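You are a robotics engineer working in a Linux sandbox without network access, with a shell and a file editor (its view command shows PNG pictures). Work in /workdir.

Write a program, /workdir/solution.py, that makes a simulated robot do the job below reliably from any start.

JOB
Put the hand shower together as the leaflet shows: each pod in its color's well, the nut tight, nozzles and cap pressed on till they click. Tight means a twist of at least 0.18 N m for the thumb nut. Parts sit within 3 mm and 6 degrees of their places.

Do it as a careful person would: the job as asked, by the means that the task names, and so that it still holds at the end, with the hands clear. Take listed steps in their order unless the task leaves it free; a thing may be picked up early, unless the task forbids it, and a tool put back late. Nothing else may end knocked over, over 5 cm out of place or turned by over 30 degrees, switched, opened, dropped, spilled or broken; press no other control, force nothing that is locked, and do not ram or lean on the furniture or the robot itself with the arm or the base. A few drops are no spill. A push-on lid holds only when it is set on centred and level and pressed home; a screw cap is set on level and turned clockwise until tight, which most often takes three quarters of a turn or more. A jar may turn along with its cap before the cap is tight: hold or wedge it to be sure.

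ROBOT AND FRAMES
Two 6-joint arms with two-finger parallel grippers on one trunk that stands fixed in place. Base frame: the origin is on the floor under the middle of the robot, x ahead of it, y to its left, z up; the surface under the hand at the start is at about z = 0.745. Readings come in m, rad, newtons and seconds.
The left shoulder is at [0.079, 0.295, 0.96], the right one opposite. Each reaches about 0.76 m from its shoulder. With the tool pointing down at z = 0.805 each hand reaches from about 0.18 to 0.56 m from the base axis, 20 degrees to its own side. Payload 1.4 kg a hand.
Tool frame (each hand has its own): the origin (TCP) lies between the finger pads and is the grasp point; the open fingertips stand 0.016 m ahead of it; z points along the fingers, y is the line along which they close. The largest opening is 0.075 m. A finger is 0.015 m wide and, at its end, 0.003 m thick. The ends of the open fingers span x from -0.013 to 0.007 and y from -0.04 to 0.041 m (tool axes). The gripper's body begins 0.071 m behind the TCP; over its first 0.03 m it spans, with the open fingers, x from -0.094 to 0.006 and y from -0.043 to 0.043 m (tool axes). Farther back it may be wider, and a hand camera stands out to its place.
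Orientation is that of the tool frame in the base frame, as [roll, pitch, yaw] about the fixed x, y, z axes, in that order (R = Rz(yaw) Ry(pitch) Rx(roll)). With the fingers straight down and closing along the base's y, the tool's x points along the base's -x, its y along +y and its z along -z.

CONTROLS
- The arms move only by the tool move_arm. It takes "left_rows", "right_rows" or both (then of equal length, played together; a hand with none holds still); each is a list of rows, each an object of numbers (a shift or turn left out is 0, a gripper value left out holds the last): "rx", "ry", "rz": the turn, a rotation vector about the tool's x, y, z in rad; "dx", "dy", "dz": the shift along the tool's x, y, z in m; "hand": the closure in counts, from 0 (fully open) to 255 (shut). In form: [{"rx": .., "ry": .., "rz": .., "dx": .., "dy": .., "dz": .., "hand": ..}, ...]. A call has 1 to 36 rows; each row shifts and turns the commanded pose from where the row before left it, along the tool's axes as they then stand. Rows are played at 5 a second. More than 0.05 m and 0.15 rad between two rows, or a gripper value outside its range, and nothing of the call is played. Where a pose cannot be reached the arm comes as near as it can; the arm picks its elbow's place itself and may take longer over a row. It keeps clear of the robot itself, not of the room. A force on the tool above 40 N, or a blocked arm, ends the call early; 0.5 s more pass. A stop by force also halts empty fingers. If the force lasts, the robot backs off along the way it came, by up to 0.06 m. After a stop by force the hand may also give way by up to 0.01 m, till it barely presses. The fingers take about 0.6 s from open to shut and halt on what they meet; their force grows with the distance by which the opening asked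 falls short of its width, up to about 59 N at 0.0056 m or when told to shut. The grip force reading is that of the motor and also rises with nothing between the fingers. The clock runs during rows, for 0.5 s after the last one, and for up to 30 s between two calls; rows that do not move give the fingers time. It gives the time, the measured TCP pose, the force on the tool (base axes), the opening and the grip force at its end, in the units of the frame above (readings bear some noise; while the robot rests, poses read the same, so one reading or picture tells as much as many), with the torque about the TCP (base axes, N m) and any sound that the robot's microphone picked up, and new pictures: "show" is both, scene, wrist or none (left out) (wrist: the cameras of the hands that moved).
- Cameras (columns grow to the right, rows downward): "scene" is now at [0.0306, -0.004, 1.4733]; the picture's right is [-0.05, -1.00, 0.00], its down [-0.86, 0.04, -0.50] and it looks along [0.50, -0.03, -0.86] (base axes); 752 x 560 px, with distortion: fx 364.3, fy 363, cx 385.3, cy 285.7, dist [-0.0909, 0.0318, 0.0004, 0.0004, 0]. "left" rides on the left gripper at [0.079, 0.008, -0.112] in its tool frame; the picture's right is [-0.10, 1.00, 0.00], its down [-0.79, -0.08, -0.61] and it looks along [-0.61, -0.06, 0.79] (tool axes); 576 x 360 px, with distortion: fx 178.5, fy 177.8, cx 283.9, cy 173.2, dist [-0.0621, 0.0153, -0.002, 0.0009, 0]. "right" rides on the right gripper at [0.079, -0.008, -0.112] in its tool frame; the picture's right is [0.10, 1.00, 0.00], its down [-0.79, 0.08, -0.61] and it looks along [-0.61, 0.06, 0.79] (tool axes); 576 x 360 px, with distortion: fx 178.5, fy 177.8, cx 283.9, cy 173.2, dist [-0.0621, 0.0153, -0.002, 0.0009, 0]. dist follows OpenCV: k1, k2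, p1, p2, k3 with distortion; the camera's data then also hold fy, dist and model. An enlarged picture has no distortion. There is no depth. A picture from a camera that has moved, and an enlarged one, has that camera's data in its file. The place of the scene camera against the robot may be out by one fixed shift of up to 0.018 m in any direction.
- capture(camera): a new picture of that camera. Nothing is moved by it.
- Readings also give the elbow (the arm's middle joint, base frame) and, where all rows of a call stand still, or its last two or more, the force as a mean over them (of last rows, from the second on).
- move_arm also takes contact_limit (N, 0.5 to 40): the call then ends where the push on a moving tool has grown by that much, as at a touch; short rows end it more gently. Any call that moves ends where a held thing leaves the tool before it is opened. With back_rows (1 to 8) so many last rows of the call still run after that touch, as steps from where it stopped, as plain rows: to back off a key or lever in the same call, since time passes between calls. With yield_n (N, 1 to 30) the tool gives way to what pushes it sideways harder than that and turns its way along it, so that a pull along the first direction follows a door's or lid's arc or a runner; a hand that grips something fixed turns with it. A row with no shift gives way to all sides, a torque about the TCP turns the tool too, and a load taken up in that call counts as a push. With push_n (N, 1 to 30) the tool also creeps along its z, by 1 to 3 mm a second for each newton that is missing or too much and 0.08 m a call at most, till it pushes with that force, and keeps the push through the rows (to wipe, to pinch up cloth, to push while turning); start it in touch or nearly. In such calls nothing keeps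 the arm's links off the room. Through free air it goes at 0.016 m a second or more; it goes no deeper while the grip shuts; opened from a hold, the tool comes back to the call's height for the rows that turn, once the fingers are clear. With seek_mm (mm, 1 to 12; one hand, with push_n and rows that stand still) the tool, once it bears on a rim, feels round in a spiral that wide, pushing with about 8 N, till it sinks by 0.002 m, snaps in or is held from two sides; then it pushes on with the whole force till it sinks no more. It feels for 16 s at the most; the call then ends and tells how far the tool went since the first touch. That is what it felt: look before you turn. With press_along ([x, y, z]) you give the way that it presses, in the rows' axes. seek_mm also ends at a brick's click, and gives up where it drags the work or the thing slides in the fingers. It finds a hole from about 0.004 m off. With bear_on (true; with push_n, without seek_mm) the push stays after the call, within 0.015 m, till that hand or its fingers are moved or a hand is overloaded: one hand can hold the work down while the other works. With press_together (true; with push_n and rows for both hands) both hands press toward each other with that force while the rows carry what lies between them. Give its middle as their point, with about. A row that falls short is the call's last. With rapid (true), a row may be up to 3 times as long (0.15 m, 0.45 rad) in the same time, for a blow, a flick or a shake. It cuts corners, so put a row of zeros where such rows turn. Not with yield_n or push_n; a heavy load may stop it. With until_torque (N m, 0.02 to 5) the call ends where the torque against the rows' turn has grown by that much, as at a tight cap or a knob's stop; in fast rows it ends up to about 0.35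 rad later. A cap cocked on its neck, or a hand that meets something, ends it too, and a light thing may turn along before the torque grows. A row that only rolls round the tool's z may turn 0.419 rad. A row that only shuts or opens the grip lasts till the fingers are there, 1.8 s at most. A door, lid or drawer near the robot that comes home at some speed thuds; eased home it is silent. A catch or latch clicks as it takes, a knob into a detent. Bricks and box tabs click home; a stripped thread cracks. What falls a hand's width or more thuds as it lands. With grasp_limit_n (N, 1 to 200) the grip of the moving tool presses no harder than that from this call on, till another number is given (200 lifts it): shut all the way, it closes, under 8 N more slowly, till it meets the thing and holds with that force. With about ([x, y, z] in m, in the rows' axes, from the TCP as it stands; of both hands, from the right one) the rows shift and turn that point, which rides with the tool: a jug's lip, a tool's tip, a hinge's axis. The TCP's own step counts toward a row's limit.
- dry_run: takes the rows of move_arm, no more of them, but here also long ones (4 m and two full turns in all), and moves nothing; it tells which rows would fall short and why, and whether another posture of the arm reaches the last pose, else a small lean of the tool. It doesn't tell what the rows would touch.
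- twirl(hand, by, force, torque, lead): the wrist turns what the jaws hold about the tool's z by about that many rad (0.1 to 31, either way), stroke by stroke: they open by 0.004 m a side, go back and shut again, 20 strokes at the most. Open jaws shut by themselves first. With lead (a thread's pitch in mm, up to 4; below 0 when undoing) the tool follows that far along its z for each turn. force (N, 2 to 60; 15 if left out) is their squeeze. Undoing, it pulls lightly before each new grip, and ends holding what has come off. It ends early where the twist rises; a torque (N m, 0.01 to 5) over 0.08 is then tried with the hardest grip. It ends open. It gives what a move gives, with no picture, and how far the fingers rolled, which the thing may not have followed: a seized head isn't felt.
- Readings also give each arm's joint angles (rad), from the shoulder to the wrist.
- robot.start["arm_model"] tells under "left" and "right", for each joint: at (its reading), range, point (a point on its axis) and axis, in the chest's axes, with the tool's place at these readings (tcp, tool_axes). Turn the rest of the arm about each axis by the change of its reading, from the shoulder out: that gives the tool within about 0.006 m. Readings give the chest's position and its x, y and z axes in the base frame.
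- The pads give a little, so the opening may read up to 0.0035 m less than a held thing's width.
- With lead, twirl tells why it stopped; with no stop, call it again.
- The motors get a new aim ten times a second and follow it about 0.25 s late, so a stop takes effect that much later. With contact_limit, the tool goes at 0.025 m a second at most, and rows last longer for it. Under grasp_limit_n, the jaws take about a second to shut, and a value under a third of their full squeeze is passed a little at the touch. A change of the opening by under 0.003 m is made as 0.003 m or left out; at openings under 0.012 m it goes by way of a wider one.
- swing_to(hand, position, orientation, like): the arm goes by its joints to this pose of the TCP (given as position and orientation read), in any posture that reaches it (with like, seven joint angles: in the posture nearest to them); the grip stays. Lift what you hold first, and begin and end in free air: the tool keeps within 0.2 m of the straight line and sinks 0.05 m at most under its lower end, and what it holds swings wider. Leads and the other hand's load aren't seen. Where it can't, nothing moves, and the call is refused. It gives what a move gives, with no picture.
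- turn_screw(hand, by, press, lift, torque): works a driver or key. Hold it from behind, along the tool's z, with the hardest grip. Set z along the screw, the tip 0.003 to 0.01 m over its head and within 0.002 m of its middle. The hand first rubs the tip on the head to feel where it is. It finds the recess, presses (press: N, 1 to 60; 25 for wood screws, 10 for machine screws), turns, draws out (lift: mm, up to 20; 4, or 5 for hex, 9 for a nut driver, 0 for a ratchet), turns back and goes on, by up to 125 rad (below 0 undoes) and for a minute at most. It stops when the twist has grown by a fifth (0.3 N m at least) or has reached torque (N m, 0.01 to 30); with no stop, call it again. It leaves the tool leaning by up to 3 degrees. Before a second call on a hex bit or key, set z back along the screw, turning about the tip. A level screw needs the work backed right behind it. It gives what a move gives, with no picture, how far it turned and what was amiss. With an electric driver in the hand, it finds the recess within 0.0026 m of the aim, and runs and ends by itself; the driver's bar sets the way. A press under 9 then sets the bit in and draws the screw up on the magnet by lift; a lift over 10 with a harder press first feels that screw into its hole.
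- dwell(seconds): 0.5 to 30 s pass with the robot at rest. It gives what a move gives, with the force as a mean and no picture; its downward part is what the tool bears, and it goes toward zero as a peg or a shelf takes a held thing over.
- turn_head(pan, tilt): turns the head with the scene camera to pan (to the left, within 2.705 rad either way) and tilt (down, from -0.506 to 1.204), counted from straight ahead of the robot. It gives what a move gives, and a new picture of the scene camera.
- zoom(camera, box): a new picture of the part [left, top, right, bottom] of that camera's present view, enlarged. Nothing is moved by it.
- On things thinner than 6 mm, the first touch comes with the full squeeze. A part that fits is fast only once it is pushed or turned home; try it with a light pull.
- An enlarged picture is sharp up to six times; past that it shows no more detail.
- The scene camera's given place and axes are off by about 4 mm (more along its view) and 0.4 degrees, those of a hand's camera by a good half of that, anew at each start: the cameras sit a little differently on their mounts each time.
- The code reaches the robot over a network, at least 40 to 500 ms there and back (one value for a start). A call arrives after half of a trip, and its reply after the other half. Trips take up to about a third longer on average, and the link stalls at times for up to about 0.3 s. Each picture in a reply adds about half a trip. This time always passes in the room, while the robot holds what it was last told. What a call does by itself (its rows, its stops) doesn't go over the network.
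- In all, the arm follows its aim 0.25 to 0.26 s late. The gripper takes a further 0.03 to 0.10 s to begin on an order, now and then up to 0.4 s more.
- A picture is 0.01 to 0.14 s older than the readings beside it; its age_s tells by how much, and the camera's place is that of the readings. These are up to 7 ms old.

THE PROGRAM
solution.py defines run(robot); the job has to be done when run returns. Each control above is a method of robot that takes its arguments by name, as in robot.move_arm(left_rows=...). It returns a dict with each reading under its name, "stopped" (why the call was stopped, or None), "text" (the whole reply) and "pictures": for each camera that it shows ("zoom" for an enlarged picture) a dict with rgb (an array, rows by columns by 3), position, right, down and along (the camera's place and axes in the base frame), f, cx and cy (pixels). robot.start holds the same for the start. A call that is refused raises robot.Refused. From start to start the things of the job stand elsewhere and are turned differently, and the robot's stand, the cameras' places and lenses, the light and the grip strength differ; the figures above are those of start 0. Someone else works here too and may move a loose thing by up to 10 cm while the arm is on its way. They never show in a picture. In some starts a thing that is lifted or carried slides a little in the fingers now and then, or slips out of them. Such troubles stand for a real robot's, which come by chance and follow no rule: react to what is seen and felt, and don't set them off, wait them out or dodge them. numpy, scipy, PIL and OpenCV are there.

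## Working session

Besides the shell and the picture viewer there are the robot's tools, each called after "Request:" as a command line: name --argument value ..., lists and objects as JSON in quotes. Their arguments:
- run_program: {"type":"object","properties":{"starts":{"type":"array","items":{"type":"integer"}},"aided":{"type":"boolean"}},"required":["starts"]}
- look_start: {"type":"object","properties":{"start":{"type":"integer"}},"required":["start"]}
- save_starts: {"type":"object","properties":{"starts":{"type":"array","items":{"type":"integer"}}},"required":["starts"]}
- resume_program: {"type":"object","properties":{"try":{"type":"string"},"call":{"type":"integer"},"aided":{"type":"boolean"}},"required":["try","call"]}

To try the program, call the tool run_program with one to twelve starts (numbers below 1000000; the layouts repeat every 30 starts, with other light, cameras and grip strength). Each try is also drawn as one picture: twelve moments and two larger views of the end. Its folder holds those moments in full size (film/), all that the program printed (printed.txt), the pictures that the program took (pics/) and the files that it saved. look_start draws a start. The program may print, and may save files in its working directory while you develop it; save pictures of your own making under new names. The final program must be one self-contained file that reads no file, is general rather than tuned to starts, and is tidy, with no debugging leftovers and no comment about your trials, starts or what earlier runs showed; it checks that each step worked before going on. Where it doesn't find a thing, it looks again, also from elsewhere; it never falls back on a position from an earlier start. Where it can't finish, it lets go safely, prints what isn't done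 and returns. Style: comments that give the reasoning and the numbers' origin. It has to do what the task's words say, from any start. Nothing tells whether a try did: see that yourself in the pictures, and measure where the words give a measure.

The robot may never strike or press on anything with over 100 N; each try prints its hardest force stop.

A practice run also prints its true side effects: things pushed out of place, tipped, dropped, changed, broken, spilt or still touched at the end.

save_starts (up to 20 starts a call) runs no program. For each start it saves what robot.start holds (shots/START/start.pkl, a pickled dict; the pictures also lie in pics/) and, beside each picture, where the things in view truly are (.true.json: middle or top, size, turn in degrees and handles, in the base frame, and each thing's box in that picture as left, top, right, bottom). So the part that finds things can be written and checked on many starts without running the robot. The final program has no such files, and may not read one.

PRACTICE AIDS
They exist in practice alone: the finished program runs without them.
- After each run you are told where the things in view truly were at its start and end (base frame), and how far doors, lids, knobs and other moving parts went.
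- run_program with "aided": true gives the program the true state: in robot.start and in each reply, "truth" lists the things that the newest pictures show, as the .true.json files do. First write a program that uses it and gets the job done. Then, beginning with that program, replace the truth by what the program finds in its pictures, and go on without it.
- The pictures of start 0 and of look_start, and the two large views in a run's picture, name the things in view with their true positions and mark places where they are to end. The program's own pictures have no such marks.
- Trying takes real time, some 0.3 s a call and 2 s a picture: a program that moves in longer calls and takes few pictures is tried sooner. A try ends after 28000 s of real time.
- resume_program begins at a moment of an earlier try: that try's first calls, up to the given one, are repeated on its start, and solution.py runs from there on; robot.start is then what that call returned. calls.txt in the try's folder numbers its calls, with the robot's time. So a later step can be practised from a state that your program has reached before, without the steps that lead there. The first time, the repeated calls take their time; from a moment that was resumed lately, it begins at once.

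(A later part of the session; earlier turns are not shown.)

```bash
cd /workdir && sed -n 1757,2145p solution.py
```

```text
# ---------------------------------------------------------------- the leaflet's steps

class Job(Handler):
    """The leaflet's steps, each checked before the next one begins."""
    SWEEP = 105 * DEG    # the wrist rolls this far either way; its limit is 118 degrees
    THREAD = 6.1         # mm that the nut is screwed down, at 1 mm a turn
    TIGHT = 0.29         # N m: the 0.18 asked for, and three times the reading's noise on top

    def __init__(self, robot):
        super().__init__(robot)
        self.turned = 0.0        # by how much (rad) the nut has been turned
        self.twists = [0.0]      # with which it has resisted, step by step
        self.tight = False

    def work(self):
        self.persist(self.survey)
        self.persist(self.register)
        self.persist(self.place_body)
        while self.todo:
            self.persist(self.assemble)
            if self.seats[-1].kind is THUMB:
                self.persist(self.tighten)
        self.park()

    def persist(self, step):
        """Do a step; after trouble clear the hands, look again and try anew."""
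        lost = False
        for _ in range(16):
            try:
                if lost:
                    self.withdraw()
                    self.survey()
                    lost = False
                return step()
            except Tipped as news:
                print(f'Seen: {news}.')
            except (Trouble, self.robot.Refused) as trouble:
                lost = True
                print(f'Trouble: {trouble}.')
                for hand in self.out:
                    hand.mistrust(5 * MM, 3 * MM, 1 * DEG)
        raise Hopeless

    def register(self):
        """Find the scene camera's error on the body, which cannot be mistaken for a neighbour."""
        body, seen_at = self.table.body, self.table.body.xy
        for hand in self.hands:
            hand.forget()
        ways = [(cost, hand, way) for hand in self.hands for cost, *way in self.planner.grasps(hand, body)]
        if not ways:
            raise Trouble('the body is out of reach')
        _, first, way = min(ways, key=lambda option: option[0])
        self.approach(first, body, self.planner.grasp(body, *way))
        # If someone has moved the body meanwhile, that shift would pass for the camera's error.
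        self.survey()
        if norm(self.table.body.xy - seen_at) > 4 * MM:
            raise Trouble('the body has been moved')
        for hand in set(self.hands) - {first}:
            hand.error[:2], hand.doubt[:2, :2] = first.error[:2], np.eye(2) * (7 * MM) ** 2

    # -- step 1: the body goes where upright hands can work on it

    def work_places(self):
        """Places for the body, best first, each with the parts that are in the way there."""
        table, body = self.table, self.table.body
        loose = np.array([(*part.xy, part.kind.radius * MM) for part in table.loose])
        found = []
        for x, y, twist in np.mgrid[0.28:0.52:0.01, -0.15:0.151:0.015, -24:25:8].reshape(3, -1).T:
            there = Part(SHOWER, (x, y), body.yaw + twist * DEG)
            # An upright hand reaches 0.48 m from its arm's hub.
            near, far = sorted(norm(there.xy - hand.hub) for hand in self.hands)
            # The head and the 0.2 m long handle, as circles.
            spine = there.xy + np.outer(np.arange(0, 0.21, 0.02), ray(there.yaw))
            radius = np.where(np.arange(len(spine)) == 0, 62 * MM, 13 * MM)
            if near > 0.445 or (table.margin(spine) < radius).any():
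                continue
            other_gaps, gaps = ((np.linalg.norm(spine[:, None] - things[:, :2], axis=2)
                                 - radius[:, None] - things[:, 2]).min(0)
                                for things in (table.others[:, [0, 1, 3]], loose))
            if other_gaps.min(initial=1) < 0.035:
                continue
            # A cost of about 1 is one more trip: to clear a part away, or to hand one on because
            # the farther hand does not reach the body.
            cost = (40 * max(0, near - 0.42) + 25 * max(0, far - 0.44) + 40 * max(0, far - 0.48)
                    + np.where(gaps < 0.016, 1.2, 20 * np.maximum(0, 0.03 - gaps)).sum()
                    + abs(twist) / 100 + 0.5 * norm(there.xy - body.xy))
            found.append((cost, there, [part for part, gap in zip(table.loose, gaps) if gap < 0.016]))
        return [place[1:] for place in sorted(found, key=lambda place: place[0])]

    def place_body(self):
        """Clear the best place to which a hand can lift the body, and set it there."""
        body = self.table.body
        for there, in_the_way in self.work_places()[:40]:
            target = Target(there.xy, np.array([there.yaw]), over=55 * MM)
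            if norm(there.xy - body.xy) < 15 * MM and not in_the_way:
                return
            for part in in_the_way:
                self.ferry(part, self.hands, [there.tubes()])
            if self.shift(body, [target]):
                return
        raise Trouble('there is no place for the body')

    # -- steps 2 to 9: a part goes into its seat

    def free_seats(self, kind):
        """The seats that a part of this kind may go into."""
        places = [np.zeros(2)]
        if kind in PODS:
            places = [WELLS[self.well_colours.index(kind)]]
        if kind is SPRAY:
            twist = next(seat.twist for seat in self.seats if seat.kind is FRONT)
            places = [hole for hole in HOLES @ turn(UP * twist)[:2, :2].T
                      if all(norm(hole - seat.xy) > 10 for seat in self.seats if seat.kind is SPRAY)]
        return [Seat(kind, place, kind.seat) for place in places]

    def target(self, seat):
        """A seat as a target for the planner; the part arrives well above all that is fitted."""
        body = self.table.body
        yaws = body.yaw + np.arange(4) * np.pi / 2 if seat.kind is FRONT else ROUND
        top = body.shape.tubes[:, 5].max() * MM
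        return Target(seat.pose(body)[:2, 3], yaws, height=seat.height * MM, over=top + 14 * MM)

    def fetch(self, kind):
        """Take a part in such a way that it can be fitted; gives the hand and the seat."""
        parts = sorted((part for part in self.table.loose if part.kind is kind),
                       key=lambda part: norm(part.xy - self.table.body.xy))
        if not parts:
            raise Trouble(f'the {kind.name} has not been seen')
        seats = self.free_seats(kind)
        fitter = min(self.hands,
                     key=lambda hand: min(norm(self.target(seat).xy - hand.hub) for seat in seats))
        for _ in range(3):
            for seat in seats:
                choice = self.planner.transfer(parts[0], self.target(seat), self.planner.STEEPEST)
                if choice and not parts[0].tilt:
                    self.take(choice[0], parts[0], choice[1])
                    return choice[0], seat
            self.ferry(parts[0], [fitter])
        raise Trouble(f'no hand can take the {kind.name} to the body')

    def peek(self, hand, seat):
        """The face plate hides the body from the camera, so it is held aside for the look."""
        def above(aside=0):
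            pose = seat.pose(self.table.body, self.target(seat).over)
            return shifted(pose, aside) @ inverse(hand.grip)

        away = bearing(-hand.true[:2, 0])
        asides = [55 * MM * np.r_[ray(away + angle * DEG), 0]
                  for angle in (0, 45, -45, 90, -90, 135, -135)]
        aside = asides[np.argmax(hand.can_reach([above(1.2 * aside) for aside in asides]))]
        # The hand arrives in the direction in which it will return, so that the backlash stays put.
        hand.move(above(), above(1.2 * aside), above(aside), step=12 * MM)
        self.sight(hand, self.table.body, 5 * MM)
        hand.move(above(), step=12 * MM)

    def gauge(self, hand, seat):
        """See the held part and the body in one picture: the way to its seat, and its height."""
        body, kind = self.table.body, seat.kind
        picture = hand.look(np.vstack([around(hand.carried, kind, 5 * MM),
                                       around(seat.pose(body), kind, 12 * MM)]))
        self.check_hold(hand, picture)
        if kind is not FRONT and not hand.measure(picture, body):
            self.sight(hand, body, 6 * MM)
        return seat.pose(body)[:2, 3] - hand.carried[:2, 3], hand.carried[2, 3] - TABLE

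    def align(self, hand, seat, level):
        """Hold the part just above `level`, so that a dip takes it into its seat; gives its height."""
        foot = hand.grip[:3, 3]

        def hover(rise=0.0):
            # A move ends within 2 mm of its height as a rule, but now and then 7 mm lower.
            there = seat.pose(self.table.body, level + 8 * MM + rise)
            return shifted(there, (*-8 * MM * hand.drift(foot), 0)) @ inverse(hand.grip)

        misses, shortfalls, far_off = [], [], True
        hand.descend(hover(8 * MM), hover(), misses)
        for attempts_left in range(6, -1, -1):
            miss, height = self.gauge(hand, seat)
            miss -= (height - level) * hand.drift(foot)
            if not far_off:
                shortfalls.append(miss)
            askew = turn_vector(hover()[:3, :3] @ hand.true[:3, :3].T)
            askew[2] *= bool(seat.kind.symmetry)
            far_off = norm(miss) > 5 * MM or not 0 < height - level < 13 * MM or norm(askew) > 2 * DEG
            # The parts have about a millimetre of play in their seats.
            if not attempts_left or not far_off and norm(miss) < 0.9 * MM:
                return height
            if far_off:
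                hand.descend(hover(12 * MM), hover(), misses)
            else:
                hand.inch(miss + aim_off(shortfalls), foot)

    def lower(self, hand, seat, height):
        """Lower the held part slowly along its seat's axis, toward a height above the table."""
        goal = seat.pose(self.table.body, height) @ inverse(hand.grip)
        hand.move(goal, step=3 * MM, settle=False, rest=2)

    def works_in(self, hand, seat, level):
        """Stir the part until it has sunk below `level`; tells whether it has."""
        for effort in range(4):
            miss, height = self.gauge(hand, seat)
            if height < level or effort == 3 or norm(miss) > 6 * MM:
                return height < level
            if effort:
                hand.press(1 + 2 * effort)
            # The face plate's square hole has to meet the post's corners, too.
            wiggle = (5 + 2 * effort) * DEG if seat.kind is FRONT else 0
            hand.stir(miss, hand.grip[:3, 3], (8 + 4 * effort) * MM, wiggle)

    def slides_home(self, hand, seat):
        """Lead a loosely fitting part past its narrow places and down; tells whether it went."""
        first, *later = ((seat.height + entry) * MM for entry in seat.kind.entries)
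        hand.dip(self.align(hand, seat, first) - first + 6 * MM, hand.grip[:3, 3])
        # Only the readings tell the face plate's height, and under load they are up to 3 mm low.
        sunk = 4 * MM if seat.kind is FRONT else 1.2 * MM
        if not self.works_in(hand, seat, first - sunk):
            return False
        for level in later:
            self.lower(hand, seat, level - 8 * MM)
            if not self.works_in(hand, seat, level - sunk):
                return False
        if seat.kind is THUMB:
            seat.height += self.THREAD
        self.lower(hand, seat, (seat.height - 4) * MM)
        return self.works_in(hand, seat, (seat.height + 3) * MM)

    def clicks_home(self, hand, seat):
        """Set a nozzle or the cap on and press until it clicks; tells whether it did."""
        level = (seat.height + seat.kind.entries[0]) * MM
        hand.clicked = False
        hand.dip(self.align(hand, seat, level) - level + 5 * MM, hand.grip[:3, 3])
        miss, _ = self.gauge(hand, seat)
        for radius in (6 * MM, 10 * MM):
            if norm(miss) > 1.5 * MM:
                hand.stir(miss, hand.grip[:3, 3], radius)
                miss, _ = self.gauge(hand, seat)
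        # They click at 10 to 14 N; the wrist buckles above 25 N.
        for force in (8, 14, 19, 23):
            if norm(miss) < 2.2 * MM and not hand.clicked:
                hand.press(force)
        if not hand.clicked:
            # A click between two calls can go unheard, and then lifting would take the shower along.
            miss, height = self.gauge(hand, seat)
            return hand.clicked or norm(miss) < 1.5 * MM and height < (seat.height + 1.3) * MM
        return True

    def rise_of(self, hand, seat):
        """Look at a part that has been let go: how far it is above its seat (inf if it is not there)."""
        body = self.table.body
        rest = assembled(other for other in self.seats if other is not seat)
        body.shape = rest + seat.kind.shape.moved(*seat.xy, seat.height, seat.twist)
        try:
            offset = hand.inspect(self.sight(hand, body, 3 * MM), body, seat, rest)
            if offset is not None and seat.kind.symmetry:
                seat.twist += offset[1]
        finally:
            body.shape = assembled(self.seats)
        return np.inf if offset is None else offset[0]

    def assemble(self):
        """Fit the part that is next. If it stands proud when let go, it is gripped and fitted again."""
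        kind, body = self.todo[0], self.table.body
        hand, seat = self.fetch(kind)
        part = hand.held
        seat.twist = self.over(hand, self.target(seat)) - body.yaw
        self.check_hold(hand)
        for _ in range(3):
            seat.height = kind.seat
            if kind is FRONT:
                self.peek(hand, seat)
            else:
                self.sight(hand, body, 5 * MM)
            if self.clicks_home(hand, seat) if kind.clicks else self.slides_home(hand, seat):
                self.let_go(hand)
                gripped_at = hand.true
                hand.lift(30 * MM)
                rise = self.rise_of(hand, seat)
                # The task allows 3 mm. What has clicked is fast, and a pull would lift the shower.
                if rise < 2.5 * MM or kind.clicks:
                    if kind.clicks:
                        print(f'The {kind.name}', 'has clicked.' if hand.clicked else 'is seen to be home.')
                    self.seats.append(seat)
                    self.todo.pop(0)
                    self.table.loose.remove(part)
                    body.shape = assembled(self.seats)
                    return
                hand.move(gripped_at)
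                hand.shut()
                hand.held = part
                self.check_hold(hand)
            hand.lift((kind.seat + kind.entries[0] + 12) * MM + TABLE - hand.carried[2, 3])
        raise Trouble(f'the {kind.name} does not go home')

    # -- step 7: the nut is turned home

    def tighten(self):
        """Screw the nut down stroke by stroke, regripping it, until the twist is enough."""
        body, nut = self.table.body, self.seats[-1]
        hand = min(self.hands, key=lambda hand: norm(body.xy - hand.hub))
        outward = bearing(body.xy - hand.hub)

        def tool(axis, roll, tip):
            """The upright tool over an axis (x, y), with its fingertips at the height `tip`."""
            axes = turn(UP * (outward + roll)) @ DOWN
            return frame(np.r_[axis, TABLE + tip] - axes @ Hand.TIP, axes)

        def arc(axis, end, tips, step):
            """A path from the present roll to `end`, in rows of `step` (rad)."""
            start = wrap(bearing(-hand.true[:2, 0]) - outward)
            rows = np.linspace((start, tips[0]), (end, tips[1]), int(abs(end - start) / step) + 2)
            return hand.reach(hand.asked([tool(axis, *row) for row in rows[1:]]))

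        self.travel(hand, tool(body.xy, self.SWEEP, (nut.height + 30) * MM))
        if not hand.calibrated:
            hand.calibrate()
        hand.open((THUMB.width + 18) * MM)
        self.sight(hand, body, 5 * MM)
        # The thread runs free at least until the last three quarters of a turn.
        twists, free = self.twists, (self.THREAD - 0.75) * 2 * np.pi
        idle = []        # what the wrist's own friction adds to the twist
        for _ in range(20):
            # The fingertips stay well above the face plate's hub, which is as wide as the nut.
            tip = (nut.height + 5) * MM
            hand.follow(np.vstack([
                arc(body.xy, self.SWEEP, (tip + 4 * MM, tip + 12 * MM), 0.14),
                hand.reach(hand.asked([tool(body.xy, self.SWEEP, tip + up * MM) for up in (8, 4, 1, 0)]))]))
            rise = self.rise_of(hand, nut)
            if np.isinf(rise):
                raise Trouble('the thumb nut is not to be seen on its rod')
            nut.height += rise / MM / 2
            # The pads overlap the nut's rim by only 7 mm, and the sticking arm may stop too high.
            short = apply(hand.true, Hand.TIP)[2] - TABLE - (nut.height + 5) * MM
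            if short > 3 * MM:
                hand.dip(short - 1 * MM, Hand.TIP)
            hand.shut()
            if not hand.spans(THUMB):
                raise Trouble('the thumb nut is not in the fingers')
            # The pads have centred the hand on the nut; across them the picture tells where it is.
            *axis, tip = apply(hand.true, Hand.TIP) - UP * TABLE
            axis += hand.true[:2, 0] * (hand.true[:2, 0] @ (body.xy - axis))
            roll, strained = self.SWEEP, 0.0
            while roll > -self.SWEEP and strained < 50 * DEG and twists[-1] < self.TIGHT:
                # The twist rises over some 35 degrees, and then the body would turn along.
                rising = max(twists[-2:]) > 0.08
                step = 6 * DEG if rising else max(25 * DEG, free - self.turned)
                strained += step * rising
                end, fast = max(roll - step, -self.SWEEP), step > 25 * DEG
                try:
                    # Pushing down holds the body on the table.
                    hand.follow(arc(axis, end, (tip, tip), 0.13 if fast else 0.07), settle=False, rest=1,
                                push=7 + 10 * strained, **{'until_torque': 0.22} if fast else {})
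                    twists.append(hand.twist - np.median(idle or [0.05]))
                except Stopped:
                    end = wrap(bearing(-hand.true[:2, 0]) - outward)
                    twists.append(0.1)
                if fast and twists[-1] < 0.08:
                    idle.append(hand.twist)
                self.turned += roll - end
                nut.height = max(THUMB.seat, nut.height - (roll - end) / (2 * np.pi))
                roll = end
            hand.relax()
            hand.open((THUMB.width + 18) * MM)
            # Where the body has begun to turn along, a smaller margin over 0.18 N m has to do.
            if twists[-1] >= (self.TIGHT if strained < 50 * DEG else 0.22):
                hand.lift(25 * MM)
                nut.height = THUMB.seat
                # A nut that has jammed on its way down twists as hard as a tight one.
                self.tight = self.rise_of(hand, nut) < 2.5 * MM or self.turned > free
                break
        if not self.tight:
            raise Trouble('the thumb nut does not get tight')
        print(f'The thumb nut is tight: {twists[-1]:.2f} N m.')


def run(robot):
    """Do the job; if it cannot be finished, put down what is held and tell what is left."""
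    job = Job(robot)
    try:
        job.work()
        print('The hand shower is assembled.')
    except Hopeless:
        with contextlib.suppress(Trouble, Tipped, robot.Refused):
            job.withdraw()
        with contextlib.suppress(Trouble, robot.Refused):
            job.park()
        left = [kind.name for kind in job.todo] + ['tightening the nut'] * (not job.tight)
        print('Not done:', ', '.join(left) or 'taking the hands aside')
```

```bash
cd /workdir && cp -r parts old/parts_c15 && cp solution.py old/solution_c15.py && md5sum solution.py && python3 -m pyflakes solution.py 2>&1 | head
```

```text
cfec0c59940c92d2046f214686bc700e  solution.py
python3.13: No module named pyflakes
```

Request:
run_program --starts '[211]'

```text
start 211: the program ran to its end; ended at 1047 s after 542 calls; force stops 0; side effects: none; picture: runs/042_start211/film.png
truly, at the start (base frame, m): hand shower body middle [0.52, -0.07, 0.783], turned 96.0 degrees; white filter pod middle [0.422, 0.37, 0.758], turned -152.0 degrees; black filter pod middle [0.371, -0.065, 0.758], turned 160.0 degrees; orange filter pod middle [0.297, 0.073, 0.758], turned 31.0 degrees; spacer ring middle [0.495, 0.165, 0.754], turned 125.0 degrees; spreader plate middle [0.531, 0.319, 0.754], turned 21.0 degrees; rotor middle [0.358, 0.229, 0.752], turned 61.0 degrees; face plate middle [0.345, -0.389, 0.76], turned -2.0 degrees; spray nozzle middle [0.321, 0.129, 0.754], turned 146.0 degrees; spray nozzle middle [0.323, -0.206, 0.754], turned 34.0 degrees; spray nozzle middle [0.615, -0.392, 0.754], turned -86.0 degrees; spray nozzle middle [0.415, -0.299, 0.754], turned 99.0 degrees; thumb nut middle [0.37, 0.033, 0.754], turned -10.0 degrees; center cap middle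 [0.389, -0.252, 0.752], turned -171.0 degrees
truly, at the end (base frame, m): hand shower body middle [0.352, 0.028, 0.783], turned 72.0 degrees; white filter pod middle [0.303, -0.034, 0.764], turned 177.0 degrees; black filter pod middle [0.336, -0.07, 0.764], turned -140.0 degrees; orange filter pod middle [0.35, -0.024, 0.764], turned 15.0 degrees; spacer ring middle [0.33, -0.043, 0.771], turned 126.0 degrees; spreader plate middle [0.329, -0.043, 0.786], turned 35.0 degrees; rotor middle [0.329, -0.044, 0.787], turned 15.0 degrees; face plate middle [0.329, -0.043, 0.796], turned 69.0 degrees; spray nozzle middle [0.317, -0.076, 0.802], turned 26.0 degrees; spray nozzle middle [0.297, -0.031, 0.802], turned 124.0 degrees; spray nozzle middle [0.342, -0.01, 0.801], turned -25.0 degrees; spray nozzle middle [0.362, -0.055, 0.801], turned 130.0 degrees; thumb nut middle [0.329, -0.043, 0.82], turned 89.0 degrees; center cap middle [0.329, -0.043, 0.831], turned -141.0 degrees; glass shade middle [0.37, -0.645, 0.775], turned -73.0 degrees
Trouble: the thumb nut is not where it was.
The thumb nut is tight: 0.29 N m.
The nozzle has clicked.
The nozzle has clicked.
The nozzle has clicked.
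The nozzle has clicked.
The cap has clicked.
The hand shower is assembled.
```

View /workdir/runs/042_start211/film.png

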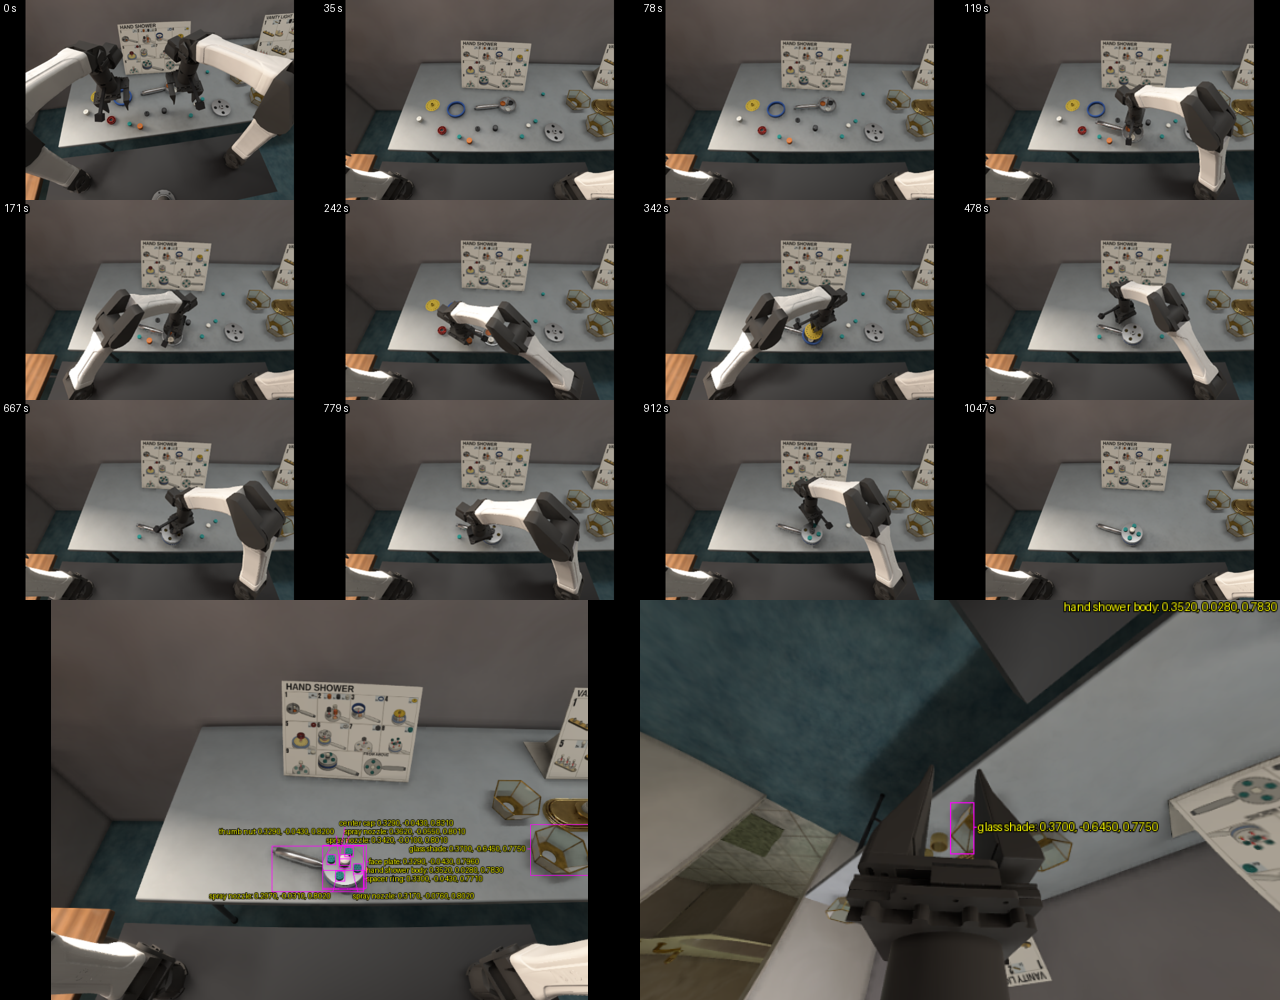

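```bash
cd /workdir && ls runs/042_start211 && cat runs/042_start211/printed.txt
```

```text
calls.txt
film
film.png
pics
printed.txt
solution.py
Trouble: the thumb nut is not where it was.
The thumb nut is tight: 0.29 N m.
The nozzle has clicked.
The nozzle has clicked.
The nozzle has clicked.
The nozzle has clicked.
The cap has clicked.
The hand shower is assembled.
```

```bash
cd /workdir && ls runs | sed 's/_start/ /' | awk '{a[$1]=a[$1]" "$2"("$2%30")"} END{for(k in a) print k":"a[k]}' | sort | tail -14; ls runs | sed 's/.*_start//' | sort -n | uniq | tail -5
```

```text
029: 147(27)
030: 147(27)
031: 147(27)
032: 150(0) 151(1) 152(2) 153(3) 154(4) 155(5) 156(6) 157(7) 159(9) 161(11) 162(12) 163(13)
033: 162(12)
034: 164(14) 167(17) 170(20) 172(22) 173(23) 178(28) 179(29) 185(5) 186(6) 188(8) 190(10) 192(12)
035: 32(2) 34(4) 37(7) 41(11) 5(5) 9(9)
036: 32(2) 34(4) 5(5) 9(9)
037: 32(2)
038: 32(2)
039: 32(2)
040: 5(5)
041: 193(13) 195(15) 196(16) 198(18) 199(19) 201(21) 204(24) 205(25) 206(26) 207(27) 209(29) 210(0)
042: 211(1)
206
207
209
210
211
```

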